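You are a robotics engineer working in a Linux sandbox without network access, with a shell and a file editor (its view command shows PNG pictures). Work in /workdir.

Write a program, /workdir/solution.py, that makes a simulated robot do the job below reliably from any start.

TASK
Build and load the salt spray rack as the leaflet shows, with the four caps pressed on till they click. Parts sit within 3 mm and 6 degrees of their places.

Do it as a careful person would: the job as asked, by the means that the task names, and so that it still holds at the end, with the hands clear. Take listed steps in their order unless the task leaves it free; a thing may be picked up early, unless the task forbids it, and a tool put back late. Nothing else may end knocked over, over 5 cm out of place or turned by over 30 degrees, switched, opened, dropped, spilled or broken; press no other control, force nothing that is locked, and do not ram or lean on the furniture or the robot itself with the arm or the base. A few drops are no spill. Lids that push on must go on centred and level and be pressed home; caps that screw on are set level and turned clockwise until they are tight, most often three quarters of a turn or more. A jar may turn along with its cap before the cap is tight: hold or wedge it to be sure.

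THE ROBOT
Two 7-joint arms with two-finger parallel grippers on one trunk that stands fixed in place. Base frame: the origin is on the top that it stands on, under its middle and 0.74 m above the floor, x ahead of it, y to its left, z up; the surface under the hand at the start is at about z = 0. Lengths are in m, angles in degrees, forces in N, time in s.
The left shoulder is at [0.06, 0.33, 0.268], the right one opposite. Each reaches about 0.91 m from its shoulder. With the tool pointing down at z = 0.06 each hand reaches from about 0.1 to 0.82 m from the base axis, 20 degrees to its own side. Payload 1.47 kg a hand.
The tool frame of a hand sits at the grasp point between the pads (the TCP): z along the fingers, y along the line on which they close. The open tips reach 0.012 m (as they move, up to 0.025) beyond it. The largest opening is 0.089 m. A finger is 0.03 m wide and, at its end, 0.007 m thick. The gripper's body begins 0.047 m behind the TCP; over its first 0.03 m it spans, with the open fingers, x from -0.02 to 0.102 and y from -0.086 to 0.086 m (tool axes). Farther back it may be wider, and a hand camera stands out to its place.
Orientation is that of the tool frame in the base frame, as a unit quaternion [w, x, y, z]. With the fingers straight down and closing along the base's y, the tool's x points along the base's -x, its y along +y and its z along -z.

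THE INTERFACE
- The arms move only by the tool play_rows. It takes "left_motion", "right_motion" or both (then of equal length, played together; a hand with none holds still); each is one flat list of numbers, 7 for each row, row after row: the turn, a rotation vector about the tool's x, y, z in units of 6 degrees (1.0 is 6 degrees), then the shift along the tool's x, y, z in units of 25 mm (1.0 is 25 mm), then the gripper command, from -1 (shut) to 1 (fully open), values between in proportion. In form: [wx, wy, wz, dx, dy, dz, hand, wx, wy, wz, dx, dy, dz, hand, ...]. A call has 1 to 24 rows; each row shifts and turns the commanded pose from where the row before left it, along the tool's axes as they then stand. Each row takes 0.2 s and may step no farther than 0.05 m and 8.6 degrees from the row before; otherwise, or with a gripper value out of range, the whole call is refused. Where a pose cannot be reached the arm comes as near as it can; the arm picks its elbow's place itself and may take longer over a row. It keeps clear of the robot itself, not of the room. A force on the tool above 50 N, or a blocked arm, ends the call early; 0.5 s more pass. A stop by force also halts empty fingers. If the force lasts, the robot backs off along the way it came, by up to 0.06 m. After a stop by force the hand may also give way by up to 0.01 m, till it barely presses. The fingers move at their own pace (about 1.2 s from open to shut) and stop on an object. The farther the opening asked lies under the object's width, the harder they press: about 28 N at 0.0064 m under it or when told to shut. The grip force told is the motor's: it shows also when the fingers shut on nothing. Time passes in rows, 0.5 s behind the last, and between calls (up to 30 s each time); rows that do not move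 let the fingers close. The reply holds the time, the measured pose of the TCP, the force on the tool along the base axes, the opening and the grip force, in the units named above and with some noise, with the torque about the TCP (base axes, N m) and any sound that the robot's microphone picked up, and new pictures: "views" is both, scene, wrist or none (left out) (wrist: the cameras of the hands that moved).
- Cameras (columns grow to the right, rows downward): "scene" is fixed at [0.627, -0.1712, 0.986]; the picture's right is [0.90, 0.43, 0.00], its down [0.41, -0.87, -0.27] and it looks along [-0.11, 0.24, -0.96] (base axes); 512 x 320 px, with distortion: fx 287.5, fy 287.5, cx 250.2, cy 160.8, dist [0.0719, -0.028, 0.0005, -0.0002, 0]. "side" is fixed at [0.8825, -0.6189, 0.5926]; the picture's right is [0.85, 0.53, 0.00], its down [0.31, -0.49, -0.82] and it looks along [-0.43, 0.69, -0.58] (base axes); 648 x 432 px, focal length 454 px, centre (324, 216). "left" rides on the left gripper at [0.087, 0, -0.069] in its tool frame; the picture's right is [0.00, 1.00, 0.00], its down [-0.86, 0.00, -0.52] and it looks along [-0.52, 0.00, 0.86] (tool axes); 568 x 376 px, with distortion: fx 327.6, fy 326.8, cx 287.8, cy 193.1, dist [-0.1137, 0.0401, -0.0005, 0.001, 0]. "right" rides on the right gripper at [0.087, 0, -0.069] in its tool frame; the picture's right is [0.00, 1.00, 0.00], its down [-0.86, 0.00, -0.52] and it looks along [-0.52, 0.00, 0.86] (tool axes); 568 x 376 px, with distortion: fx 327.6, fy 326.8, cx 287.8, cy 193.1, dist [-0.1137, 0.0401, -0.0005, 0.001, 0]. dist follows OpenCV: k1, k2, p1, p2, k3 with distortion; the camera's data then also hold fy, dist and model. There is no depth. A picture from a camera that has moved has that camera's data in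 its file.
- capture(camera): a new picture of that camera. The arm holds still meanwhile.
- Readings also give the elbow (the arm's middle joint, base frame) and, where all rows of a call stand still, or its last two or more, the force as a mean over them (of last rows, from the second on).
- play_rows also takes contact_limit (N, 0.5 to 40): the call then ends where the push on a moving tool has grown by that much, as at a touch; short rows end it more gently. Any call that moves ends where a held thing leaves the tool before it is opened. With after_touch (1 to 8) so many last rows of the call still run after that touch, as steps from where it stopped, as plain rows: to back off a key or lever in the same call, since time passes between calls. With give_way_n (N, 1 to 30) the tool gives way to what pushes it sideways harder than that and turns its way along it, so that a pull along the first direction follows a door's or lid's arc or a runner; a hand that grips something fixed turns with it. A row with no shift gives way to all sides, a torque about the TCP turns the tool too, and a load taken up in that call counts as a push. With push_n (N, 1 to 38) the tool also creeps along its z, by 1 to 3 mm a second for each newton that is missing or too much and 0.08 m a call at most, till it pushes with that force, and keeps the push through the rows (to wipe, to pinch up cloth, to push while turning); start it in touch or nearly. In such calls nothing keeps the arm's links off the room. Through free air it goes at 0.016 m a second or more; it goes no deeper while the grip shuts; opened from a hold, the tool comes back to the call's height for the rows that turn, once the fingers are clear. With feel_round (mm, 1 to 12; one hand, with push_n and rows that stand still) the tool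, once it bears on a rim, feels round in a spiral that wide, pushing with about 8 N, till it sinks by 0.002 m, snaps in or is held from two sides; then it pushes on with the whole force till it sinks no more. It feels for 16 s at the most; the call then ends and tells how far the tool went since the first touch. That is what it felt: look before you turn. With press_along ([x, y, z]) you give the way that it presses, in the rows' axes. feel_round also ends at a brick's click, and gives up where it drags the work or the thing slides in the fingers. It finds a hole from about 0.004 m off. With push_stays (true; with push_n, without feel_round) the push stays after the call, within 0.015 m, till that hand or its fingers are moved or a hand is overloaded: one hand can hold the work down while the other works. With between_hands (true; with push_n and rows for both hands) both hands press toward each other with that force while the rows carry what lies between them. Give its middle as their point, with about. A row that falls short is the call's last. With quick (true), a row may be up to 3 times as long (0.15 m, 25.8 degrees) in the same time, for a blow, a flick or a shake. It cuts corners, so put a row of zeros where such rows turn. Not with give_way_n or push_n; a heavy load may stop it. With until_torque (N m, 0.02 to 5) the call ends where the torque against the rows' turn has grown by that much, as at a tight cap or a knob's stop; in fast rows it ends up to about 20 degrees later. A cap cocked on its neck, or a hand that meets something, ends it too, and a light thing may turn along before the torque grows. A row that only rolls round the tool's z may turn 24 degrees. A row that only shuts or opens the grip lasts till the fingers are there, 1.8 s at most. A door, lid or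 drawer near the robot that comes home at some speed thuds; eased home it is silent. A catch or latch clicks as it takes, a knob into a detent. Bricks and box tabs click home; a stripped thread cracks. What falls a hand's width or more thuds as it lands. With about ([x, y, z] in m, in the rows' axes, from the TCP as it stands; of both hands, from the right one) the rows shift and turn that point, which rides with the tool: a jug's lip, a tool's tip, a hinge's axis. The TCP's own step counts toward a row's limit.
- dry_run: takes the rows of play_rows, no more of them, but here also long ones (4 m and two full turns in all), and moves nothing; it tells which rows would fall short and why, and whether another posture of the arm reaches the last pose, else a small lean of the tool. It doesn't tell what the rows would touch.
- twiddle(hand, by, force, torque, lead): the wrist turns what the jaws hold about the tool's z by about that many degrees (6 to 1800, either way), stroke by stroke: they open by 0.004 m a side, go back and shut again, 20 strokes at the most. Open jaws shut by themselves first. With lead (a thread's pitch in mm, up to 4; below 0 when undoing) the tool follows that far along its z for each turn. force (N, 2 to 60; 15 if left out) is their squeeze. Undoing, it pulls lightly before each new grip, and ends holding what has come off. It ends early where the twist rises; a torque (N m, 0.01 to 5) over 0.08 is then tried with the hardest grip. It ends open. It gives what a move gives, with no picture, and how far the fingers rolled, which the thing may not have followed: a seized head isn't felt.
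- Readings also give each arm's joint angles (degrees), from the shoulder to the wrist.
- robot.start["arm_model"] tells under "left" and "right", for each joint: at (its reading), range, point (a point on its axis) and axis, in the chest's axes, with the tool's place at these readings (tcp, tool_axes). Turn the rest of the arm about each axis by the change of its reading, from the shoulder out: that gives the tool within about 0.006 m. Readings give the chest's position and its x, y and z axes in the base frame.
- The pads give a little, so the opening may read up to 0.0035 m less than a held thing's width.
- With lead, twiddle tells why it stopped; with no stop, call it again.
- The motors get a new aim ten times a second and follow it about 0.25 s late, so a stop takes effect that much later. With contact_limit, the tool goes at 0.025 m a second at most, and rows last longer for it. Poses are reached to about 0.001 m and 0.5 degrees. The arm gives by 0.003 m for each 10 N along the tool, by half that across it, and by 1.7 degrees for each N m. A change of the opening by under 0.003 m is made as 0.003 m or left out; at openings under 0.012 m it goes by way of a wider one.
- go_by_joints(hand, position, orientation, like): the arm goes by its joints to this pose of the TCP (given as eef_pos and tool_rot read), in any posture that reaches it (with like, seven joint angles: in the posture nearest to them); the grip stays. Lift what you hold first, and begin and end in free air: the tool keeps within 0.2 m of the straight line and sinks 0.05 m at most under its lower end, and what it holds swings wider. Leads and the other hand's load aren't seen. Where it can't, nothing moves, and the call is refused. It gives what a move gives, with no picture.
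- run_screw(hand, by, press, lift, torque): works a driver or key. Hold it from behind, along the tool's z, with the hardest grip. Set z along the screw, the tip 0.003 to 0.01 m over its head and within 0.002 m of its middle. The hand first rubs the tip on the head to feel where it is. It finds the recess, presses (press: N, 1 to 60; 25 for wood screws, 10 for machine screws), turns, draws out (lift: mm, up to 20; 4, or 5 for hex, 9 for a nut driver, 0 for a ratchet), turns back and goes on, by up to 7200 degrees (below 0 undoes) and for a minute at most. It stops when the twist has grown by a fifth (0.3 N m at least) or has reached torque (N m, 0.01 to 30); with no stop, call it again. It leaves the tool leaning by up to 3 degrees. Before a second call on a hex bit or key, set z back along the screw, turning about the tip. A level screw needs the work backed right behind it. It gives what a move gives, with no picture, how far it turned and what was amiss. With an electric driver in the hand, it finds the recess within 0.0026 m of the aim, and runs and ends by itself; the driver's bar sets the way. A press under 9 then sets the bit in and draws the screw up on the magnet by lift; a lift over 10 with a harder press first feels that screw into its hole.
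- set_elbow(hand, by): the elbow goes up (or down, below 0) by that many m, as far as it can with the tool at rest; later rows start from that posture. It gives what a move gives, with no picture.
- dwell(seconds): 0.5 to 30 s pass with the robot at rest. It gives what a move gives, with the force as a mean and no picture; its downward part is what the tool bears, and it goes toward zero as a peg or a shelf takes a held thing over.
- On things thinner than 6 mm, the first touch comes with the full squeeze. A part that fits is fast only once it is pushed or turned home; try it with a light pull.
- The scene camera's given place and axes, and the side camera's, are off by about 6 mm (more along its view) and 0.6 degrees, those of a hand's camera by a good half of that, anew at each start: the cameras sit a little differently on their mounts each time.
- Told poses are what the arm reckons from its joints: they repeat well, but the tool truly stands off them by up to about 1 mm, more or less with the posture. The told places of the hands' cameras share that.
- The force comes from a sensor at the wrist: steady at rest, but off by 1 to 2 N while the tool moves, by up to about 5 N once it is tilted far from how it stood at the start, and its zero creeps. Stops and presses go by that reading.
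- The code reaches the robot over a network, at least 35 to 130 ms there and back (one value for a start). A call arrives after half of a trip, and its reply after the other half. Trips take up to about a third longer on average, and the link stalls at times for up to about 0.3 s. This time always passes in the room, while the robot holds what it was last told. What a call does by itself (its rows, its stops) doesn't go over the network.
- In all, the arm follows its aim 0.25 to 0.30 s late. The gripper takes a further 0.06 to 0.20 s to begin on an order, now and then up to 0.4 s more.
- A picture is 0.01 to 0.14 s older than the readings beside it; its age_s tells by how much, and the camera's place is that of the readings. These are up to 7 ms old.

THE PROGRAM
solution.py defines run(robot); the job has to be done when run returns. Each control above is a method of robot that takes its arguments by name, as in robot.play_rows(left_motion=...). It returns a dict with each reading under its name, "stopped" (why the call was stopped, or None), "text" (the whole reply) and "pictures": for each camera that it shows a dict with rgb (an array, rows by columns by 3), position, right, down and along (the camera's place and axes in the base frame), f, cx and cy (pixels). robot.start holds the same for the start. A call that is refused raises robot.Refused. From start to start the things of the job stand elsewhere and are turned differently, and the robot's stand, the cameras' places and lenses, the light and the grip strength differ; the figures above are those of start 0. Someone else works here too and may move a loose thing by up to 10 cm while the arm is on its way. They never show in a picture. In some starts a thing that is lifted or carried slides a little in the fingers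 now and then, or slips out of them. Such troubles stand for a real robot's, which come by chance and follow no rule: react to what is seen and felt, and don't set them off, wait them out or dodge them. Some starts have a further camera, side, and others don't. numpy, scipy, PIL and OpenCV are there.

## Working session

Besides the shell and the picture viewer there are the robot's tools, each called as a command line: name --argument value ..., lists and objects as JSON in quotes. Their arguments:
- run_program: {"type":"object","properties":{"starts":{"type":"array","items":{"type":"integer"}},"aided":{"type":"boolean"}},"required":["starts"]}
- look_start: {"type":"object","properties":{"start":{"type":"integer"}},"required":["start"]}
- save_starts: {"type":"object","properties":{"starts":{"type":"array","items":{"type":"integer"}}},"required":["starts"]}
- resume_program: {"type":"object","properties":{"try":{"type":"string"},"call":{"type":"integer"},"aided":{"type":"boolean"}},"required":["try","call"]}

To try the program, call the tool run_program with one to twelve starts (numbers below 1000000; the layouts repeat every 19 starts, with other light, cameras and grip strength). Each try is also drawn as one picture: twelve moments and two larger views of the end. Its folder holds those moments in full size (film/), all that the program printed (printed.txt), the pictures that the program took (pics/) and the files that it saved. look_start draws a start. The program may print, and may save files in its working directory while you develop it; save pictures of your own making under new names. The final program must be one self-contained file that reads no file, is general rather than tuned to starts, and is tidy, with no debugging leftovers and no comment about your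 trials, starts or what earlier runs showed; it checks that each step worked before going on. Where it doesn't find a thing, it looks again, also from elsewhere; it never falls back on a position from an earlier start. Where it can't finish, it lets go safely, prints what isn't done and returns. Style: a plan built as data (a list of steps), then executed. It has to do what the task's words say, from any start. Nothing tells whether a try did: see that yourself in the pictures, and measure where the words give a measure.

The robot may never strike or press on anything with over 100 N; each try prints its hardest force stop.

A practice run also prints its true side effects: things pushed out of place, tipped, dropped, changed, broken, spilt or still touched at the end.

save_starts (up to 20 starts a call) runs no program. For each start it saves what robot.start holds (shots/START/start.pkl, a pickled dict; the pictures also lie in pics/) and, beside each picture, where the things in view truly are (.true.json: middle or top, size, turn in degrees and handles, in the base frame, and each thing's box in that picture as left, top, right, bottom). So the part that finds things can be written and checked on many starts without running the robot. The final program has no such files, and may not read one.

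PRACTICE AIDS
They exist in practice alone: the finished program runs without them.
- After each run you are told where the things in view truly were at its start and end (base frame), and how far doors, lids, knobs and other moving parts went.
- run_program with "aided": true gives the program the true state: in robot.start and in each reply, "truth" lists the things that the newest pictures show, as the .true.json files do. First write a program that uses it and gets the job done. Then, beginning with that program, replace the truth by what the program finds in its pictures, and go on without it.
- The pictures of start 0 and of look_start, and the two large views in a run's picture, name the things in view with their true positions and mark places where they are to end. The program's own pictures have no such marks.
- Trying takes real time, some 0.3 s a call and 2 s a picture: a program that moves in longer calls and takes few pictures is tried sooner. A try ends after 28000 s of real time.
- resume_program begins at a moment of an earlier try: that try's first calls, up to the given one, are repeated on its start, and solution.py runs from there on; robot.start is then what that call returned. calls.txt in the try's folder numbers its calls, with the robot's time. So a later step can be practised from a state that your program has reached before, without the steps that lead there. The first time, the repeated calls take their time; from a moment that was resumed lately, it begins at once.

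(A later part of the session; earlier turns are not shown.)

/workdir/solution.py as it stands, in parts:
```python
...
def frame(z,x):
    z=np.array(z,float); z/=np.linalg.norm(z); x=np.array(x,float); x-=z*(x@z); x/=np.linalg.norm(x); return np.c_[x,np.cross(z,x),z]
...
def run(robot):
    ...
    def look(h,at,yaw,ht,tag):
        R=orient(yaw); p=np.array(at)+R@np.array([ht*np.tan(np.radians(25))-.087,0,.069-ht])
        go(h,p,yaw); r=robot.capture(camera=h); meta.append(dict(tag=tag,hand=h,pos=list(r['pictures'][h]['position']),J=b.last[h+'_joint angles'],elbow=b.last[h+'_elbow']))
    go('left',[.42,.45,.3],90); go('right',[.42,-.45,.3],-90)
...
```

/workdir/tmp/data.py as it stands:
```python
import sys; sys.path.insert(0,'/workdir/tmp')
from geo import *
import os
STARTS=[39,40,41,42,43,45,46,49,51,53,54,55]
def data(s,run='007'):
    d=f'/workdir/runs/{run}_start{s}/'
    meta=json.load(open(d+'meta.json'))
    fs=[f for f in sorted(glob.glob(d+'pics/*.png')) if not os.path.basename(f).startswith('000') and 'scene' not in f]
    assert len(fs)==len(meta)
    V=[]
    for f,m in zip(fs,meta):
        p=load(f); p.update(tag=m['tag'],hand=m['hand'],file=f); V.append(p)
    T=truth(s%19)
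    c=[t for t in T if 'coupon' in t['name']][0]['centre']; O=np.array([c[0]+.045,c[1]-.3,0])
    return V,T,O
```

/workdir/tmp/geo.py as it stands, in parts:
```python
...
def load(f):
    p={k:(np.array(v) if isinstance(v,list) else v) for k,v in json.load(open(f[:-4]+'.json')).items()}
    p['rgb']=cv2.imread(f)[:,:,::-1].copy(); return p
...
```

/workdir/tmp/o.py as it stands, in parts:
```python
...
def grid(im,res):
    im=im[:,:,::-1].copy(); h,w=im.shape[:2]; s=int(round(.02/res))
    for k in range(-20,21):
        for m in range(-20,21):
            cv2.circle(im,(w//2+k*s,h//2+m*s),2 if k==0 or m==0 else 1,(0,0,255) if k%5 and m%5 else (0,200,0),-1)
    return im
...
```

View /workdir/tmp/v.png

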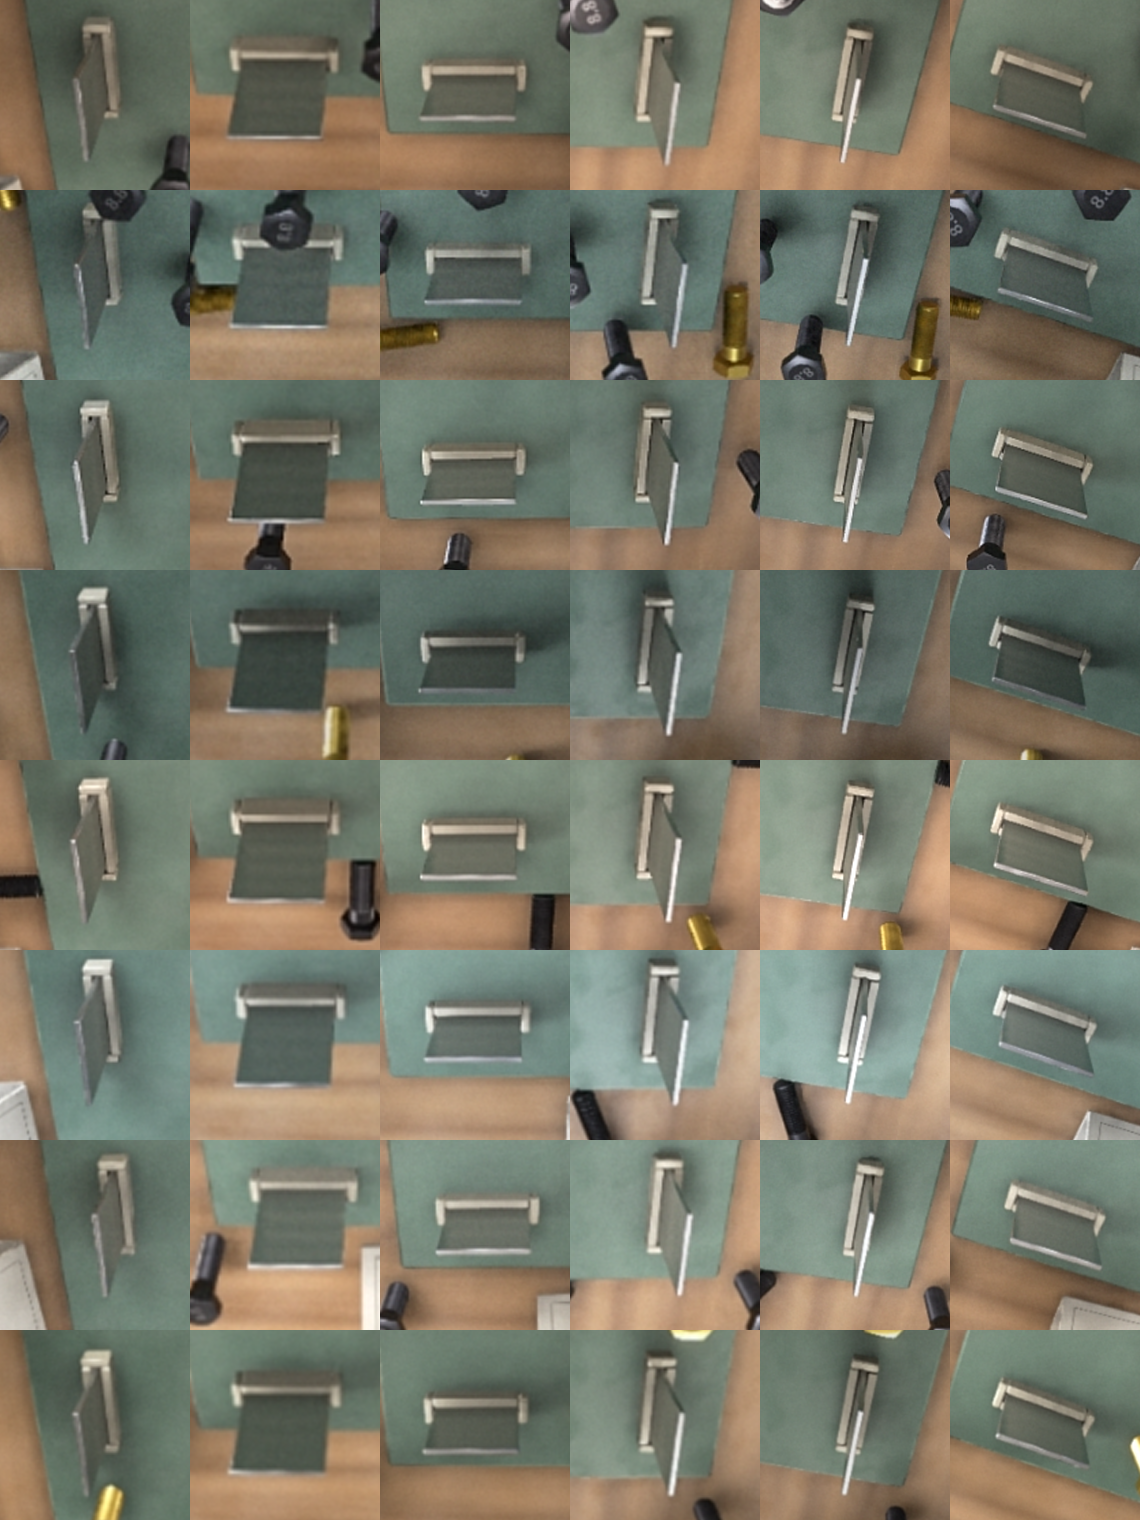

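```bash
mkdir -p /workdir/src && cd /workdir && cp solution.py tmp/survey_script.py && cat > src/a_geometry.py <<'E'
"""Builds and loads the salt spray rack with two arms and their hand cameras.

PLAN lists the leaflet's steps. For each of them the part is found, taken,
stood upright if need be, put in and checked. Lengths are in m, angles in
degrees, and a pose is a 4 x 4 matrix in the robot's base frame.
"""
from dataclasses import dataclass, field
from itertools import combinations, product

import cv2
import numpy as np
from numpy.linalg import inv, norm
from scipy.spatial.transform import Rotation

# ------------------------------------------------------------------ geometry

X, Y, Z = np.eye(3)


def pose(position=(0, 0, 0), rotation=np.eye(3)):
    result = np.eye(4)
    result[:3, :3], result[:3, 3] = rotation, position
    return result


def shift(x=0.0, y=0.0, z=0.0):
    return pose((x, y, z))


def turn(axis, degrees):
    return pose(rotation=Rotation.from_rotvec(np.radians(degrees) * axis).as_matrix())


def apply(transform, points):
    return points @ transform[:3, :3].T + transform[:3, 3]


def unit(vector):
    return vector / np.maximum(norm(vector, axis=-1, keepdims=True), 1e-12)


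def angle(a, b):
    return np.degrees(np.arccos(np.clip(unit(a) @ unit(b), -1, 1)))


def rotation_vector(transform):
    return Rotation.from_matrix(transform[:3, :3]).as_rotvec()


def nudged(transform, step):
    """The pose moved by a shift and a rotation vector, both in its own axes."""
    return transform @ pose(step[:3], Rotation.from_rotvec(step[3:]).as_matrix())


def difference(a, b):
    """The step that nudges pose a into pose b."""
    relative = inv(a) @ b
    return np.r_[relative[:3, 3], rotation_vector(relative)]


def swing(a, b):
    """The least rotation that brings direction a onto direction b."""
    return turn(unit(np.cross(a, b)), angle(a, b))


def ramp(value, low, high):
    return np.clip((value - low) / (high - low), 0, 1)


class Prism:
    """A convex solid between two heights, with a polygon for its section."""

    def __init__(self, corners, bottom, top):
        self.corners, self.bottom, self.top = np.array(corners, float), bottom, top
        self.vertices = np.array([(*c, z) for z in {bottom, top} for c in self.corners])
        along = unit(np.roll(self.corners, -1, 0) - self.corners)
        self.normals = np.c_[along[:, 1], -along[:, 0]]
        self.offsets = (self.normals * self.corners).sum(1)

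    def distance(self, points):
        """How far points lie outside it; below zero inside."""
        across = (points[:, :2] @ self.normals.T - self.offsets).max(1)
        upright = np.maximum(self.bottom - points[:, 2], points[:, 2] - self.top)
        outside = np.hypot(np.maximum(across, 0), np.maximum(upright, 0))
        return outside + np.minimum(np.maximum(across, upright), 0)


def block(x0, x1, y0, y1, bottom, top):
    return Prism([(x0, y0), (x1, y0), (x1, y1), (x0, y1)], bottom, top)


def slab(width, length, bottom, top):
    return block(-width / 2, width / 2, -length / 2, length / 2, bottom, top)


def rod(diameter, bottom, top, sides=24, at=(0, 0)):
    round_about = np.arange(sides) * 2 * np.pi / sides
    return Prism(diameter / 2 * np.c_[np.cos(round_about), np.sin(round_about)] + at, bottom, top)


def distance(solids, points):
    return np.min([solid.distance(points) for solid in solids], axis=0)


def scatter(solids, nearest, farthest, count):
    """Evenly strewn points whose distance from the solids lies within a range."""
    vertices = np.vstack([solid.vertices for solid in solids])
    low, high = vertices.min(0) - max(farthest, 0), vertices.max(0) + max(farthest, 0)
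    points = low + (high - low) * (np.arange(40000)[:, None] * (0.819173, 0.671044, 0.549700) % 1)
    gap = distance(solids, points)
    return points[(gap >= nearest) & (gap <= farthest)][:count]

E
cat > src/b_parts.py <<'E'

# --------------------------------------------------------------------- parts

MAT_TOP = 0.010
BASE_TOP = 0.034
SUPPORTS = (0.0, MAT_TOP, 0.018, 0.028, BASE_TOP)
POST_HOLES = [(x, y) for x in (-0.045, 0.045) for y in (-0.095, 0.095)]
ON_ITS_SIDE = turn(Y, 90)
UPSIDE_DOWN = turn(X, 180)


@dataclass(eq=False)
class Kind:
    """A sort of thing, in a frame at its middle whose z is up once it is built in."""
    name: str
    colour: str                 # how it shows in a picture
    solids: list
    rests: list                 # (pose over its support, turn after which that looks the same)
    holes: list = field(default_factory=list)
    grid: float = 0.003         # step of a search

    def __post_init__(self):
        self.inside = scatter(self.solids, -1, -0.0012, 48)
        self.outside = scatter(self.solids, self.grid, 2 * self.grid, 64)
        self.skin = scatter(self.solids, -0.001, 0.001, 1500)


def bolt_kind(name, colour):
    solids = [rod(0.016, -0.030, 0.020), rod(0.0277, 0.020, 0.030, sides=6)]
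    rests = [(shift(z=0.030), 60), (shift(z=0.030) @ UPSIDE_DOWN, 60),
             (shift(z=0.0102) @ turn(Y, 85) @ turn(Z, 30), 360)]
    return Kind(name, colour, solids, rests)


BASE = Kind("base", "grey", [slab(0.130, 0.240, -0.012, 0.012)], [(shift(z=0.012), 180)],
            [rod(0.0125, 0.012, 0.012, at=at) for at in POST_HOLES], grid=0.008)
RAIL = Kind("rail", "blue", [slab(0.034, 0.230, -0.005, 0.005)],
            [(shift(z=0.005), 180), (shift(z=0.017) @ ON_ITS_SIDE, 180)],
            [rod(size, 0.005, 0.005, at=(0, side * y))
             for size, y in ((0.013, 0.095), (0.0175, 0.045)) for side in (-1, 1)], grid=0.005)
POST = Kind("post", "white",
            [rod(0.012, -0.048, -0.034), rod(0.022, -0.034, 0.026), rod(0.012, 0.026, 0.048)],
            [(shift(z=0.048), 0), (shift(z=0.011) @ ON_ITS_SIDE, 360)])
CAP = Kind("cap", "orange", [rod(0.022, -0.0085, 0.0085)],
           [(shift(z=0.0085), 0), (shift(z=0.011) @ ON_ITS_SIDE, 180)])
BLACK_BOLT = bolt_kind("black bolt", "black")
YELLOW_BOLT = bolt_kind("yellow bolt", "yellow")
COUPON = Kind("coupon", "steel", [slab(0.003, 0.050, -0.035, 0.035)],
              [(shift(z=0.035), 180), (shift(z=0.0015) @ ON_ITS_SIDE, 180)])
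LEAFLET = Kind("leaflet", "white", [slab(0.004, 0.420, -0.150, 0.150)],
               [(shift(z=0.1325) @ turn(Y, -28), 360)], grid=0.012)


@dataclass(eq=False)
class Thing:
    kind: Kind
    pose: np.ndarray
    score: float = 0.0

    @property
    def position(self):
        return self.pose[:3, 3]

    @property
    def axis(self):
        return self.pose[:3, 2]

E
cat > src/c_vision.py <<'E'

# -------------------------------------------------------------------- vision

TINTS = {"blue": (-1, 0, 1), "orange": (1, -1, 0), "yellow": (0, 1, -1)}


def finger_reach(opening):
    """How far the finger tips stand beyond the TCP."""
    return np.interp(opening, (0.022, 0.033, 0.045, 0.060, 0.089), (0.0247, 0.0242, 0.0235, 0.0222, 0.012))


def fingers(opening):
    """Both fingers with their knuckles as solids in the tool frame."""
    tip, inner = finger_reach(opening), opening / 2
    spans = [(0.015, inner, inner + 0.008, tip - 0.006, tip),
             (0.015, inner, inner + 0.016, tip - 0.055, tip - 0.006),
             (0.019, inner, 0.054 + 0.8 * inner, -0.075, tip - 0.055)]
    return [block(-half, half, *sorted((side * y0, side * y1)), z0, z1)
            for half, y0, y1, z0, z1 in spans for side in (-1, 1)]


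class Camera:
    """What is known about a hand camera beyond what the robot tells."""

    def __init__(self):
        self.error = np.zeros(6)
        self.gains = np.ones(3, np.float32)


class View:
    """One picture of a hand camera."""

    def __init__(self, picture, camera, mount, opening):
        self.camera, self.lens = camera, picture
        self.told = pose(picture["position"], np.array([picture[k] for k in ("right", "down", "along")]).T)
        self.tool = self.told @ inv(mount)
        self.raw = cv2.GaussianBlur(np.asarray(picture["rgb"], np.float32), (0, 0), 0.7)
        self.clear = np.zeros(self.raw.shape[:2], np.uint8)
        self.clear[3:-3, 3:-3] = 1
        self.update()
        self.hide(fingers(opening), self.tool, margin=3)

    def update(self):
        self.pose = nudged(self.told, self.camera.error)
        self.rgb = self.raw * self.camera.gains
        self.maps = {}

    def flatten(self, points):
        """Points as tangents off the camera's axis, with their depths."""
        local = apply(inv(self.pose), points)
        depth = np.maximum(local[..., 2], 0.005)
        return local[..., :2] / depth[..., None], depth

    def pixels(self, flat):
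        k1, k2, p1, p2, _ = self.lens["dist"]
        x, y = flat[..., 0], flat[..., 1]
        r2 = np.minimum(x * x + y * y, 2)
        radial = 1 + (k1 + k2 * r2) * r2
        u = x * radial + 2 * p1 * x * y + p2 * (r2 + 2 * x * x)
        v = y * radial + 2 * p2 * x * y + p1 * (r2 + 2 * y * y)
        return np.stack([self.lens["f"] * u + self.lens["cx"], self.lens["fy"] * v + self.lens["cy"]], -1)

    def project(self, points):
        return self.pixels(self.flatten(points)[0])

    def hide(self, solids, where, margin):
        """Leaves out the part of the picture that these solids cover."""
        for solid in solids:
            corners = apply(where, solid.vertices)
            points = np.vstack([np.linspace(a, b, 6) for a, b in combinations(corners, 2)])
            hull = cv2.convexHull(np.int32(np.clip(self.project(points), -2000, 2000)))
            cv2.fillConvexPoly(self.clear, hull, 0)
            cv2.polylines(self.clear, [hull], True, 0, 2 * margin)

    def lookup(self, image, pixels):
        column = np.clip(pixels[..., 0] + 0.5, 0, image.shape[1] - 1).astype(int)
        row = np.clip(pixels[..., 1] + 0.5, 0, image.shape[0] - 1).astype(int)
        return image[row, column]

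    def sees(self, points):
        return self.lookup(self.clear, self.project(points)) > 0

    def likeness(self, colour):
        """For each pixel, from 0 to 1, how well it has that colour."""
        if colour not in self.maps:
            self.maps[colour] = colour_map(self.rgb, colour)
        return self.maps[colour]


def colour_map(rgb, colour):
    red, green, blue = cv2.split(rgb)
    level = rgb.max(2) + 10
    greenness = (green - np.maximum(red, blue)) / level
    warmth = (red - blue) / level
    if colour == "blue":
        return ramp(-warmth, 0.14, 0.26)
    if colour == "grey":
        return ramp(-abs(warmth), -0.16, -0.11) * ramp(-(2 * green - red - blue) / level, -0.13, -0.08)
    raise KeyError(colour)


def agreement(colour, views, points):
    """How well the views that show a point agree on it having that colour."""
    votes, voters = np.zeros(points.shape[:-1]), np.full(points.shape[:-1], 0.25)
    for view in views:
        pixels = view.project(points)
        seen = view.lookup(view.clear, pixels)
        votes += seen * view.lookup(view.likeness(colour), pixels)
        voters += seen
    return votes / np.maximum(voters, min(len(views), 2))


def search(kind, views, low, high, supports=SUPPORTS, count=6):
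    """The likeliest resting poses of such a thing between two corners of the bench."""
    cells = np.stack(np.meshgrid(*(np.arange(a, b, kind.grid) for a, b in zip(low, high)), [0]), -1).reshape(-1, 3)
    size = norm(kind.inside, axis=1).max()
    guesses = []
    for (rest, period), support in product(kind.rests, supports):
        raised = shift(z=support) @ rest
        spots = cells[agreement(kind.colour, views, cells + raised[:3, 3]) > 0.5]
        if not len(spots):
            continue
        for yaw in np.arange(0, max(period, 1), np.clip(np.degrees(1.5 * kind.grid / size), 4, 30)):
            turned = turn(Z, yaw) @ raised
            inside = agreement(kind.colour, views, spots[:, None] + apply(turned, kind.inside)).mean(1)
            full = inside > 0.55
            outside = agreement(kind.colour, views, spots[full, None] + apply(turned, kind.outside)).mean(1)
            guesses += [(score, spot, turned) for score, spot in zip(inside[full] - outside, spots[full])]
    found = []
    for score, spot, turned in sorted(guesses, key=lambda guess: -guess[0]):
        if len(found) == count or score < 0.2:
            break
        if all(distance(kind.solids, apply(inv(other.pose), spot[None] + turned[:3, 3]))[0] > 0.008 for other in found):
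            found.append(Thing(kind, pose(spot) @ turned, score))
    return found


def outline(thing, view):
    """Points on a thing's outline and on its holes' rims, with normals that point off the thing."""
    solids, focal = thing.kind.solids, view.lens["f"]
    facing = (view.pose[:3, 3] - thing.position) @ thing.axis > 0
    hulls, result = [], []
    for solid in solids + thing.kind.holes * int(facing):
        vertices = apply(thing.pose, solid.vertices)
        flat = view.flatten(vertices)[0] * focal
        order = cv2.convexHull(np.float32(flat), returnPoints=False).ravel()
        after = np.roll(order, -1)
        lengths = norm(flat[after] - flat[order], axis=1)
        along = unit(flat[after] - flat[order])
        normals = np.c_[along[:, 1], -along[:, 0]]
        ends = np.cumsum(lengths)
        marks = (np.arange(count := int(np.clip(ends[-1] / 2.5, 12, 100))) + 0.5) * ends[-1] / count
        side = np.searchsorted(ends, marks)
        share = ((ends[side] - marks) / lengths[side])[:, None]
        hulls.append((normals, (normals * flat[order]).sum(1)))
        result.append((vertices[order[side]] * share + vertices[after[side]] * (1 - share), normals[side]))
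    for index, (points, normals) in enumerate(result):
        keep = view.sees(points)
        if index < len(solids):
            flat = view.flatten(points)[0] * focal
            for other, (sides, offsets) in enumerate(hulls[:len(solids)]):
                if other != index:
                    keep &= (flat @ sides.T - offsets).max(1) > 1
        result[index] = points[keep], normals[keep] * (1 if index < len(solids) else -1)
    return [np.vstack(column) for column in zip(*result)]


def find_edges(thing, view, reach):
    """For the outline's points: how many pixels outward the picture has the edge, and how clear that is."""
    points, normals = outline(thing, view)
    if not len(points):
        return points, normals, np.zeros(0), np.zeros(0)
    steps = np.arange(-reach - 1, reach + 1.01, 0.5)
    across = view.flatten(points)[0][:, None] + normals[:, None] * steps[:, None] / view.lens["f"]
    profile = cv2.remap(view.rgb, np.float32(view.pixels(across)), None, cv2.INTER_CUBIC, borderMode=cv2.BORDER_REPLICATE)
    slope = profile[:, :-2] - profile[:, 2:]
    tint = TINTS.get(thing.kind.colour)
    strength = slope @ tint if tint else norm(slope, axis=2) / np.sqrt(3)
    steps, rows = steps[2:-2], np.arange(len(points))
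    before, here, after = strength[:, :-2], strength[:, 1:-1], strength[:, 2:]
    peaks = here * (here >= before) * (here > after) * np.exp(-(steps / reach) ** 2)
    best = peaks.argmax(1)
    before, here, after = before[rows, best], here[rows, best], after[rows, best]
    offsets = steps[best] + 0.25 * (after - before) / np.maximum(2 * here - before - after, 1e-6)
    clarity = ramp(here, 2, 9) * (peaks[rows, best] > 0)
    return points, normals, np.where(clarity > 0, offsets, 0), clarity


def sensitivity(frame, points, gradient):
    """How the offsets change as the points are carried along by a nudge of a frame."""
    return np.c_[gradient @ frame[:3, :3], np.cross(points - frame[:3, 3], gradient) @ frame[:3, :3]]


def stiffness(thing, slack, frame=np.eye(4)):
    """The weight of a thing's former pose, from its slack in mm and degrees along a frame's axes."""
    into = np.kron(np.eye(2), frame[:3, :3].T @ thing.pose[:3, :3])
    return into.T @ np.diag((np.array(slack) * np.repeat((0.001, np.pi / 180), 3)) ** -2.0) @ into


def fit(things, views, slack, reaches=(5, 4, 3, 2, 2, 2), frame=np.eye(4), camera=None):
    """Draws the things' outlines onto the edges in the views; with a camera, also finds how that sits."""
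    former = [(thing.pose, stiffness(thing, slack, frame)) for thing in things]
    size = 6 * len(things) + 6
    for reach in reaches:
        matrix, pull = np.zeros((size, size)), np.zeros(size)
        matrix[-6:, -6:] = np.diag(np.repeat((0.004, 0.008), 3) ** -2.0)
        if camera:
            pull[-6:] = -matrix[-6:, -6:] @ camera.error
        for index, (thing, (start, weight)) in enumerate(zip(things, former)):
            own = slice(6 * index, 6 * index + 6)
            matrix[own, own] += weight
            pull[own] -= weight @ difference(start, thing.pose)
            matched = total = 0
            for view in views:
                points, normals, offsets, clarity = find_edges(thing, view, reach)
                flat, depth = view.flatten(points)
                gradient = np.c_[normals, -(normals * flat).sum(1)] @ view.pose[:3, :3].T
                gradient *= view.lens["f"] / depth[:, None]
                rows = np.zeros((len(points), size))
                rows[:, own] = sensitivity(thing.pose, points, gradient)
                if view.camera is camera:
                    rows[:, -6:] = -sensitivity(view.pose, points, gradient)
                trust = 0.5 * clarity / (1 + (offsets / (0.4 * reach)) ** 2)
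                matrix += rows.T @ (rows * trust[:, None])
                pull += rows.T @ (trust * offsets)
                matched += (clarity * (abs(offsets) < 1.2)).sum()
                total += len(points)
            thing.score = matched / max(total, 20)
        step = np.linalg.solve(matrix, pull).reshape(-1, 6)
        for thing, own in zip(things, step):
            thing.pose = nudged(thing.pose, own)
        if camera:
            camera.error += step[-1]
            for view in views:
                view.pose = nudged(view.told, view.camera.error)

E
cat > build.sh <<'E'
#!/bin/sh
cd /workdir && cat src/[a-z]_*.py > ${1:-solution.py}
E
chmod +x build.sh; ./build.sh tmp/sol.py
cat >> tmp/data.py <<'E'
def views(s,S,run='007'):
    V,T,O=data(s,run)
    cams={h:S.Camera() for h in('left','right')}
    mount=S.pose((.087,0,-.069),np.array([[0,1,0],[-.856,0,-.517],[-.517,0,.856]]).T)
    out=[]
    for p in V:
        v=S.View(p,cams[p['hand']],mount,.089); v.tag=p['tag']; v.hand=p['hand']; out.append(v)
    return out,T,O,cams
def draw(S,v,things,k=1):
    im=np.clip(v.rgb,0,255).astype('u1')[:,:,::-1].copy(); im[v.clear==0]//=2
    im=cv2.resize(im,None,fx=k,fy=k,interpolation=cv2.INTER_CUBIC)
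    for t in things:
        P,n,o,c=S.find_edges(t,v,2)
        for q,oo,cc in zip(v.project(P),o,c):
            cv2.circle(im,tuple(np.int32((q+.5)*k)),0,(0,255,0) if cc>.5 and abs(oo)<1.2 else (0,0,255),1)
    return im
def sheet(ims,cols):
    ims=list(ims)
    while len(ims)%cols: ims.append(ims[0]*0)
    cv2.imwrite('/workdir/tmp/v.png',np.vstack([np.hstack(ims[i:i+cols]) for i in range(0,len(ims),cols)]))
E
cat > tmp/t1.py <<'E'
from data import *
import sol as S,time
np.set_printoptions(precision=2,suppress=True,linewidth=200)
out={}
for s in STARTS:
    V,T,O,cams=views(s,S)
    sv=[v for v in V if v.tag=='survey']
    t0=time.time()
    B=S.search(S.BASE,sv,(.25,-.45),(.75,.45),(.01,),2)
    R=S.search(S.RAIL,sv,(.25,-.45),(.75,.45),(.018,),3)
    print(s,'%.1fs'%(time.time()-t0),[(((t.position-O)*1e3).round().astype(int).tolist(),round(t.score,2)) for t in B+R])
    out[s]={}
    for h in cams:
        th=[S.Thing(t.kind,t.pose.copy()) for t in B[:1]+R[:2]]
        cv=[v for v in sv if v.hand==h][:3]
        S.fit(th,cv,(10,10,.3,.2,.2,5),(14,12,10,8,6,4,3,2,2,2),camera=cams[h])
        print('  ',h[0],cams[h].error[:3]*1e3,np.degrees(cams[h].error[3:]),*[f'{(t.position-O)*1e3} {t.score:.2f}' for t in th])
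        out[s][h]=cams[h].error
    if s==STARTS[0]: sheet([draw(S,v,th) for v in sv[7:11]],2)
pickle.dump(out,open('tmp/cal.pkl','wb'))
E
python3 tmp/t1.py
```

```text
39 6.0s [([2, 8, 22], np.float64(0.41)), ([306, -392, 22], np.float64(0.27)), ([115, 0, 23], np.float64(0.42)), ([175, 0, 23], np.float64(0.41)), ([-180, -395, 23], np.float64(0.24))]
   l [ 3.17 -0.89  0.18] [ 0.04 -0.2  -0.33] [ 0.04 -0.17 21.96] 0.87 [113.47  -0.02  23.16] 0.83 [175.73  -0.12  22.89] 0.89
   r [ 5.25  0.3  -4.82] [-0.12  0.09  0.02] [ 0.25  0.69 22.01] 0.93 [113.95  -0.22  23.12] 0.86 [176.25  -0.78  22.84] 0.87
40 8.5s [([2, 22, 22], np.float64(0.37)), ([298, -370, 22], np.float64(0.28)), ([175, -10, 23], np.float64(0.4)), ([115, 20, 23], np.float64(0.39)), ([-180, -395, 35], np.float64(0.25))]
   l [-0.09  3.18  5.45] [ 0.18 -0.05  0.04] [-0.19 19.97 22.1 ] 0.41 [175.63  -0.76  22.77] 0.91 [113.49  25.86  23.15] 0.33
   r [-4.04  0.35 -0.82] [ 0.16 -0.18  0.2 ] [-0.32 19.87 22.06] 0.41 [175.46  -0.26  22.75] 0.80 [113.42  26.08  23.17] 0.40
41 7.4s [([4, 8, 22], np.float64(0.4)), ([300, 280, 22], np.float64(0.28)), ([175, 0, 23], np.float64(0.45)), ([115, 0, 23], np.float64(0.41))]
   l [ 0.28  0.68 -1.87] [ 0.4   0.4  -0.25] [-0.47 -0.64 22.08] 0.93 [175.1    1.03  22.85] 0.98 [112.86   0.34  23.06] 0.89
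   r [ 3.45  4.83 -1.58] [ 0.05 -0.14 -0.02] [ 0.03  0.49 22.04] 0.92 [175.74  -0.86  22.87] 0.95 [113.53  -0.38  23.07] 0.93
42 8.6s [([2, -2, 22], np.float64(0.36)), ([282, -370, 22], np.float64(0.28)), ([175, 0, 23], np.float64(0.43)), ([110, 0, 23], np.float64(0.42)), ([-180, -395, 23], np.float64(0.24))]
   l [ 2.41 -0.55  2.17] [ 0.08  0.06 -0.36] [-0.95  0.61 22.2 ] 0.92 [174.8    1.33  22.78] 0.95 [112.6    0.96  23.03] 0.89
   r [-0.43 -0.8  -7.18] [-0.02  0.43 -0.3 ] [-0.18 -0.22 21.98] 0.94 [175.35   1.12  22.87] 0.94 [113.16   0.57  23.11] 0.90
43 5.4s [([2, 10, 22], np.float64(0.4)), ([282, -350, 22], np.float64(0.28)), ([110, 0, 23], np.float64(0.45)), ([175, 0, 23], np.float64(0.45))]
   l [1.58 1.54 2.62] [0.25 0.08 0.2 ] [-0.54 -0.04 22.11] 0.94 [112.87  -0.36  23.07] 0.87 [175.05  -0.4   22.83] 0.97
   r [-0.7  -0.97 -3.3 ] [ 0.18  0.07 -0.08] [-0.59  0.66 22.01] 0.93 [112.75   0.26  23.11] 0.91 [174.96   0.13  22.87] 0.97
45 8.7s [([2, 6, 22], np.float64(0.35)), ([290, -378, 22], np.float64(0.28)), ([175, -5, 23], np.float64(0.36)), ([115, 5, 23], np.float64(0.35)), ([-165, -385, 35], np.float64(0.24))]
   l [-2.41  5.43  5.75] [ 0.18  0.4  -0.14] [-0.67  0.19 22.11] 0.93 [174.99   1.42  22.81] 0.93 [112.75   0.71  23.09] 0.85
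   r [ 1.39 -2.57 -4.03] [0.11 0.62 0.1 ] [-0.4  -0.58 22.02] 0.93 [175.12   0.44  22.89] 0.91 [113.01  -0.03  23.07] 0.84
46 5.7s [([2, 0, 22], np.float64(0.34)), ([298, 88, 22], np.float64(0.26)), ([115, 0, 23], np.float64(0.42)), ([180, -5, 23], np.float64(0.41)), ([-175, -395, 23], np.float64(0.22))]
   l [-3.32  1.6  -3.28] [-0.15 -0.58  0.36] [ 1.52 -0.1  21.82] 0.92 [115.01  -0.17  23.18] 0.83 [177.31  -0.3   22.99] 0.89
   r [ 2.01 -0.37  3.36] [-0.01 -0.12  0.11] [ 0.17 -0.43 21.89] 0.93 [113.65  -0.73  23.2 ] 0.81 [175.9   -0.95  22.93] 0.91
49 5.3s [([2, 10, 22], np.float64(0.4)), ([298, 82, 22], np.float64(0.27)), ([175, 0, 23], np.float64(0.45)), ([110, 0, 23], np.float64(0.44))]
   l [-0.07 -1.39  1.87] [0.08 0.11 0.09] [-0.71  0.27 22.02] 0.94 [174.93   0.08  22.87] 0.95 [112.72   0.12  23.12] 0.89
   r [-2.11 -2.46 -1.7 ] [ 0.07  0.17 -0.09] [ 0.1   0.21 21.9 ] 0.92 [175.65   0.6   23.  ] 0.95 [113.52   0.4   23.1 ] 0.87
51 5.4s [([0, 26, 22], np.float64(0.37)), ([-176, 114, 22], np.float64(0.25)), ([115, -10, 23], np.float64(0.42)), ([175, -10, 23], np.float64(0.42))]
   l [0.19 1.22 7.33] [ 0.01 -0.09 -0.  ] [-1.08 20.34 22.17] 0.40 [112.42  -0.    23.08] 0.88 [174.63  -0.    22.78] 0.97
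   r [-2.23 -2.05  4.44] [-0.18 -0.28 -0.05] [-0.7  30.17 22.25] 0.43 [112.88  -0.24  22.96] 0.88 [175.07  -0.17  22.81] 0.96
53 6.1s [([4, 32, 22], np.float64(0.4)), ([332, 264, 22], np.float64(0.3)), ([115, -5, 23], np.float64(0.45)), ([180, -5, 23], np.float64(0.45))]
   l [1.59 3.39 5.6 ] [ 0.13 -0.06  0.1 ] [-0.19 31.48 22.13] 0.44 [113.24   0.02  23.03] 0.85 [175.45  -0.16  22.85] 0.97
   r [-1.5  -0.73  4.51] [-0.01 -0.26 -0.06] [ 0.27 31.43 22.1 ] 0.39 [113.53  -0.09  23.11] 0.90 [175.77  -0.33  22.82] 0.95
54 5.8s [([8, 2, 22], np.float64(0.36)), ([-216, -70, 22], np.float64(0.27)), ([175, -5, 23], np.float64(0.47)), ([110, -5, 23], np.float64(0.46))]
   l [-3.99  3.37 -1.73] [0.23 0.32 0.01] [-0.25  0.4  22.1 ] 0.90 [175.15   0.58  22.78] 0.92 [112.97   0.52  23.1 ] 0.84
   r [-1.07 -0.43 -3.94] [ 0.08 -0.09 -0.02] [-0.48 -0.12 22.07] 0.90 [174.99  -1.01  22.82] 0.93 [112.85  -0.72  23.09] 0.85
55 5.4s [([0, 20, 22], np.float64(0.36)), ([256, -76, 22], np.float64(0.22)), ([115, -5, 23], np.float64(0.42)), ([175, -5, 23], np.float64(0.41))]
   l [-1.53 -1.72  9.75] [ 0.21  0.12 -0.22] [-0.55 19.8  22.18] 0.39 [113.09   0.07  23.  ] 0.89 [175.28   0.22  22.87] 0.99
   r [-3.54  2.83 -4.55] [-0.17  0.03  0.02] [-0.13 20.54 22.17] 0.40 [113.25   0.    23.03] 0.85 [175.47  -0.12  22.77] 0.97
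```

View /workdir/tmp/v.png

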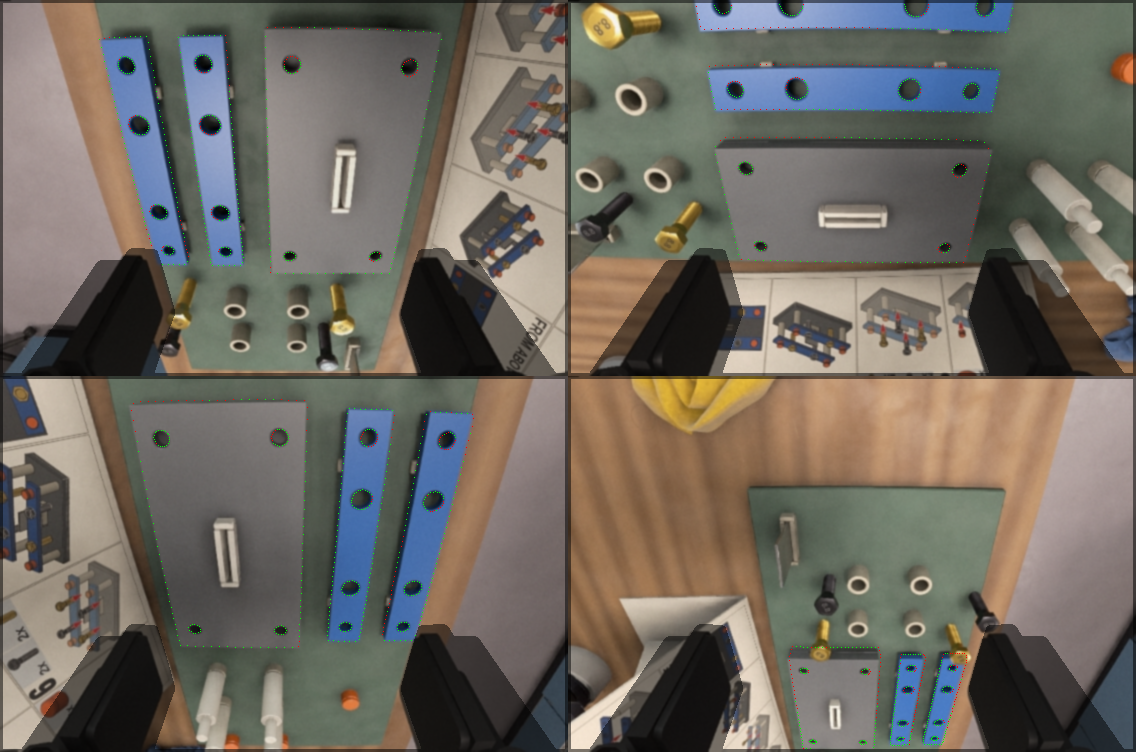

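```bash
cd /workdir && python3 - <<'E'
import re
a=open('src/a_geometry.py').read()
a=a.replace('''        return outside + np.minimum(np.maximum(across, upright), 0)

''','''        return outside + np.minimum(np.maximum(across, upright), 0)

    def probes(self, grow):
        """A few points on each face of the solid, once it is grown or shrunk by that much."""
        middle = np.r_[self.corners.mean(0), (self.bottom + self.top) / 2]
        half = np.maximum(np.ptp(self.vertices, axis=0) / 2 + grow, 0)
        if len(self.corners) == 4:
            faces = [np.roll((side, a, b), axis) for axis in range(3)
                     for side, a, b in product((-1, 1), (-0.6, 0, 0.6), (-0.5, 0.5))]
        else:
            ring = rod(2, 0, 0, sides=8).corners
            faces = [(*c, z) for c in ring for z in (-0.6, 0, 0.6)] + [(*c / 2, z) for c in ring[::2] for z in (-1, 1)]
        return middle + half * faces

''')
open('src/a_geometry.py','w').write(a)
b=open('src/b_parts.py').read()
b=b.replace('''        self.inside = scatter(self.solids, -1, -0.0012, 48)
        self.outside = scatter(self.solids, self.grid, 2 * self.grid, 64)
''','''        self.inside = np.vstack([solid.probes(-0.8 * self.grid) for solid in self.solids])
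        around = np.vstack([solid.probes(1.3 * self.grid) for solid in self.solids])
        self.outside = around[distance(self.solids, around) > self.grid / 2]
''')
open('src/b_parts.py','w').write(b)
c=open('src/c_vision.py').read()
c=c.replace('''            outside = agreement(kind.colour, views, spots[full, None] + apply(turned, kind.outside)).mean(1)
''','''            around = apply(turned, kind.outside)
            outside = agreement(kind.colour, views, spots[full, None] + around[around[:, 2] > support]).mean(1)
''')
open('src/c_vision.py','w').write(c)
E
./build.sh tmp/sol.py
cat > tmp/t1.py <<'E'
from data import *
import sol as S,time
np.set_printoptions(precision=2,suppress=True,linewidth=200)
out={}
for s in STARTS:
    V,T,O,cams=views(s,S)
    sv=[v for v in V if v.tag=='survey']
    B=S.search(S.BASE,sv,(.25,-.45),(.75,.45),(.01,),2)
    R=S.search(S.RAIL,sv,(.25,-.45),(.75,.45),(.018,),3)
    print(s,[(((t.position-O)*1e3).round().astype(int).tolist()[:2],float(round(t.score,2))) for t in B+R])
    out[s]={}
    for h in cams:
        th=[S.Thing(k,S.pose(O+p)) for k,p in((S.BASE,(0,0,.022)),(S.RAIL,(.113,0,.023)),(S.RAIL,(.175,0,.023)))]
        cv=[v for v in sv if v.hand==h][:3]
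        S.fit(th,cv,(10,10,.3,.2,.2,5),(14,12,10,8,6,4,3,2,2,2),camera=cams[h])
        P=S.apply(th[0].pose,np.array([(x,y,.012) for x in(-.03,.03) for y in np.linspace(-.07,.07,15)]))
        g=np.median(np.vstack([v.lookup(v.raw,v.project(P)) for v in cv]),0)
        out[s][h]=cams[h].error,np.float32(g.mean()/g)
pickle.dump(out,open('tmp/cal.pkl','wb'))
E
python3 tmp/t1.py
cat >> tmp/data.py <<'E'
def calibrated(s,S):
    V,T,O,cams=views(s,S); C=pickle.load(open('/workdir/tmp/cal.pkl','rb'))[s]
    for h in cams: cams[h].error,cams[h].gains=C[h]
    for v in V: v.update()
    return V,T,O,cams
def true_things(T,S):
    out=[]
    for t in T:
        k=[k for n,k in(('coupon',S.COUPON),('rack post',S.POST),('cap',S.CAP),('black',S.BLACK_BOLT),('yellow z',S.YELLOW_BOLT),('rail',S.RAIL)) if n in t['name']]
        if k: out.append(S.Thing(k[0],S.pose(t['centre']))); out[-1].t=t
    return out
E
cat > tmp/t2.py <<'E'
from data import *
import sol as S
import matplotlib; matplotlib.use('Agg'); import matplotlib.pyplot as plt
D={}
for s in STARTS:
    V,T,O,cams=calibrated(s,S)
    def add(n,P,vs=V):
        for v in vs:
            k=v.sees(P); D.setdefault(n,[]).append(v.lookup(v.rgb,v.project(P[k])))
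    for t in true_things(T,S):
        if t.t['tilt'] in(0,180) and t.kind is not S.COUPON:
            vs=[v for v in V if np.linalg.norm(v.pose[:2,3]-t.position[:2])<.2]
            add(t.kind.name,S.apply(t.pose,t.kind.inside[t.kind.inside[:,2]>-.002]),vs)
    rs=np.random.RandomState(s); near=[v for v in V if v.tag=='survey']
    add('mat',O+np.c_[rs.uniform(.075,.09,30),rs.uniform(-.15,.15,30),np.full(30,.01)],near[:3]+near[7:10])
    add('mat',O+np.c_[rs.uniform(.1,.18,30),rs.uniform(-.35,-.15,30),np.full(30,.01)],near[3:7])
    add('wood',O+np.c_[rs.uniform(0,.2,30),rs.choice([-1,1],30)*rs.uniform(.4,.5,30),np.zeros(30)],near)
    add('wood',O+np.c_[rs.uniform(.21,.24,30),rs.uniform(-.4,.4,30),np.zeros(30)],near)
    add('base',O+np.c_[rs.choice([-1,1],30)*.03,rs.uniform(-.07,.07,30),np.full(30,.034)],near[:3]+near[7:10])
fig,ax=plt.subplots(2,2,figsize=(15,12)); ax=ax.ravel()
for n,c in dict(wood='tan',mat='g',base='gray',post='c',cap='r',rail='b',**{'black bolt':'k','yellow bolt':'y'}).items():
    d=np.vstack(D[n]); d=d[np.random.permutation(len(d))[:1500]]; r,g,b=d.T; L=d.max(1)+10
    for a,(x,y) in zip(ax,(((r-g)/L,(g-b)/L),(L,(r-g)/L),(L,(g-b)/L),(r-g,g-b))): a.plot(x,y,'.',c=c,ms=2)
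for a,t in zip(ax,('rg/L,gb/L','L,rg/L','L,gb/L','rg,gb')): a.set_title(t); a.grid()
plt.tight_layout(); plt.savefig('tmp/v.png',dpi=95)
E
python3 tmp/t2.py
```

```text
39 [([2, 0], 0.57), ([298, -344], 0.34), ([175, 0], 0.56), ([115, 0], 0.55), ([-165, -400], 0.28)]
40 [([2, -2], 0.51), ([306, -154], 0.35), ([175, 0], 0.52), ([115, -5], 0.5), ([-170, -405], 0.33)]
41 [([4, 0], 0.56), ([332, 136], 0.35), ([175, 0], 0.59), ([115, 0], 0.59)]
42 [([-6, -2], 0.52), ([298, -346], 0.34), ([175, 0], 0.61), ([115, 0], 0.56), ([-165, -450], 0.35)]
43 [([-6, 2], 0.57), ([298, -350], 0.35), ([175, 0], 0.62), ([115, 0], 0.58)]
45 [([2, -2], 0.48), ([306, -282], 0.35), ([175, 0], 0.49), ([115, 0], 0.48), ([-170, -450], 0.33)]
46 [([2, 0], 0.49), ([306, 112], 0.33), ([180, 0], 0.59), ([115, 0], 0.54), ([-175, -395], 0.27)]
49 [([-6, 2], 0.57), ([306, -142], 0.36), ([175, 0], 0.61), ([115, 0], 0.57), ([95, -20], 0.22)]
51 [([-8, 2], 0.5), ([-232, 146], 0.27), ([115, 0], 0.56), ([175, 0], 0.55)]
53 [([4, 0], 0.52), ([340, 144], 0.37), ([175, 0], 0.6), ([115, 0], 0.59)]
54 [([0, 2], 0.5), ([0, -126], 0.32), ([175, 0], 0.64), ([115, 0], 0.61)]
55 [([0, -4], 0.51), ([-224, -100], 0.22), ([175, 0], 0.57), ([115, 0], 0.51)]Traceback (most recent call last):
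  File "/workdir/tmp/t2.py", line 3, in <module>
    import matplotlib; matplotlib.use('Agg'); import matplotlib.pyplot as plt
    ^^^^^^^^^^^^^^^^^
ModuleNotFoundError: No module named 'matplotlib'
```

View /workdir/tmp/v.png

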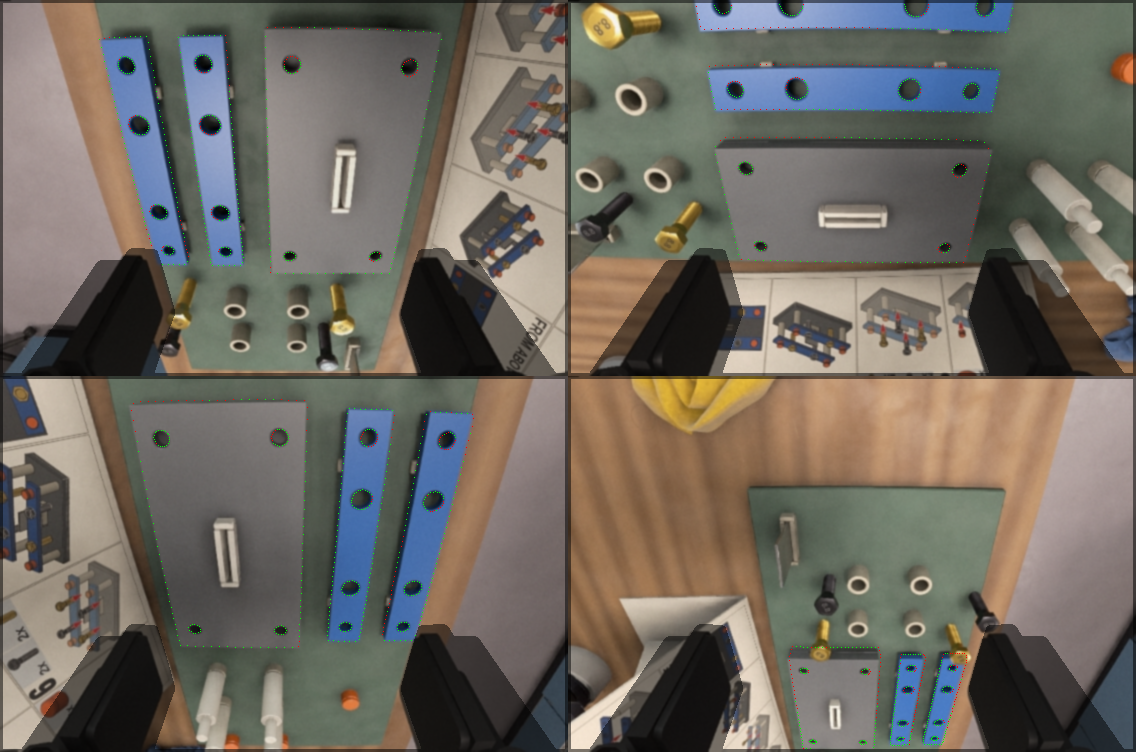

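```bash
cd /workdir && python3 - <<'E'
s=open('tmp/t2.py').read()
s=s.replace("import matplotlib; matplotlib.use('Agg'); import matplotlib.pyplot as plt\n","")
s=s[:s.index('fig,ax=')]+'''
W=520; rng=[((-.45,.7),(-.35,.8)),((0,270),(-.45,.7)),((0,270),(-.35,.8)),((-90,170),(-90,140))]
ims=[np.full((W,W,3),255,'u1') for _ in rng]
for im,(rx,ry),t in zip(ims,rng,('rg/L,gb/L','L,rg/L','L,gb/L','rg,gb')):
    for r,ax in((rx,0),(ry,1)):
        st=.1 if r[1]<1 else 25
        for g in np.arange(np.ceil(r[0]/st)*st,r[1],st):
            q=int((g-r[0])/(r[1]-r[0])*W)
            if ax==0: im[:,q]=225; cv2.putText(im,'%g'%round(g,1),(q-8,W-4),0,.35,(0,0,0))
            else: im[W-1-q]=225; cv2.putText(im,'%g'%round(g,1),(2,W-q),0,.35,(0,0,0))
    cv2.putText(im,t,(40,15),0,.5,(0,0,0))
for n,c in dict(wood=(90,140,190),mat=(0,160,0),base=(140,140,140),post=(220,200,0),cap=(0,0,255),rail=(255,0,0),**{'black bolt':(0,0,0),'yellow bolt':(0,215,230)}).items():
    d=np.vstack(D[n]); d=d[np.random.permutation(len(d))[:1500]]; r,g,b=d.T; L=d.max(1)+10
    for im,(rx,ry),(x,y) in zip(ims,rng,(((r-g)/L,(g-b)/L),(L,(r-g)/L),(L,(g-b)/L),(r-g,g-b))):
        for a,b_ in zip((x-rx[0])/(rx[1]-rx[0])*W,W-1-(y-ry[0])/(ry[1]-ry[0])*W): cv2.rectangle(im,(int(a),int(b_)),(int(a)+1,int(b_)+1),c,-1)
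sheet(ims,2)
'''
open('tmp/t2.py','w').write(s)
E
python3 tmp/t2.py
```

```text
(no output)
```

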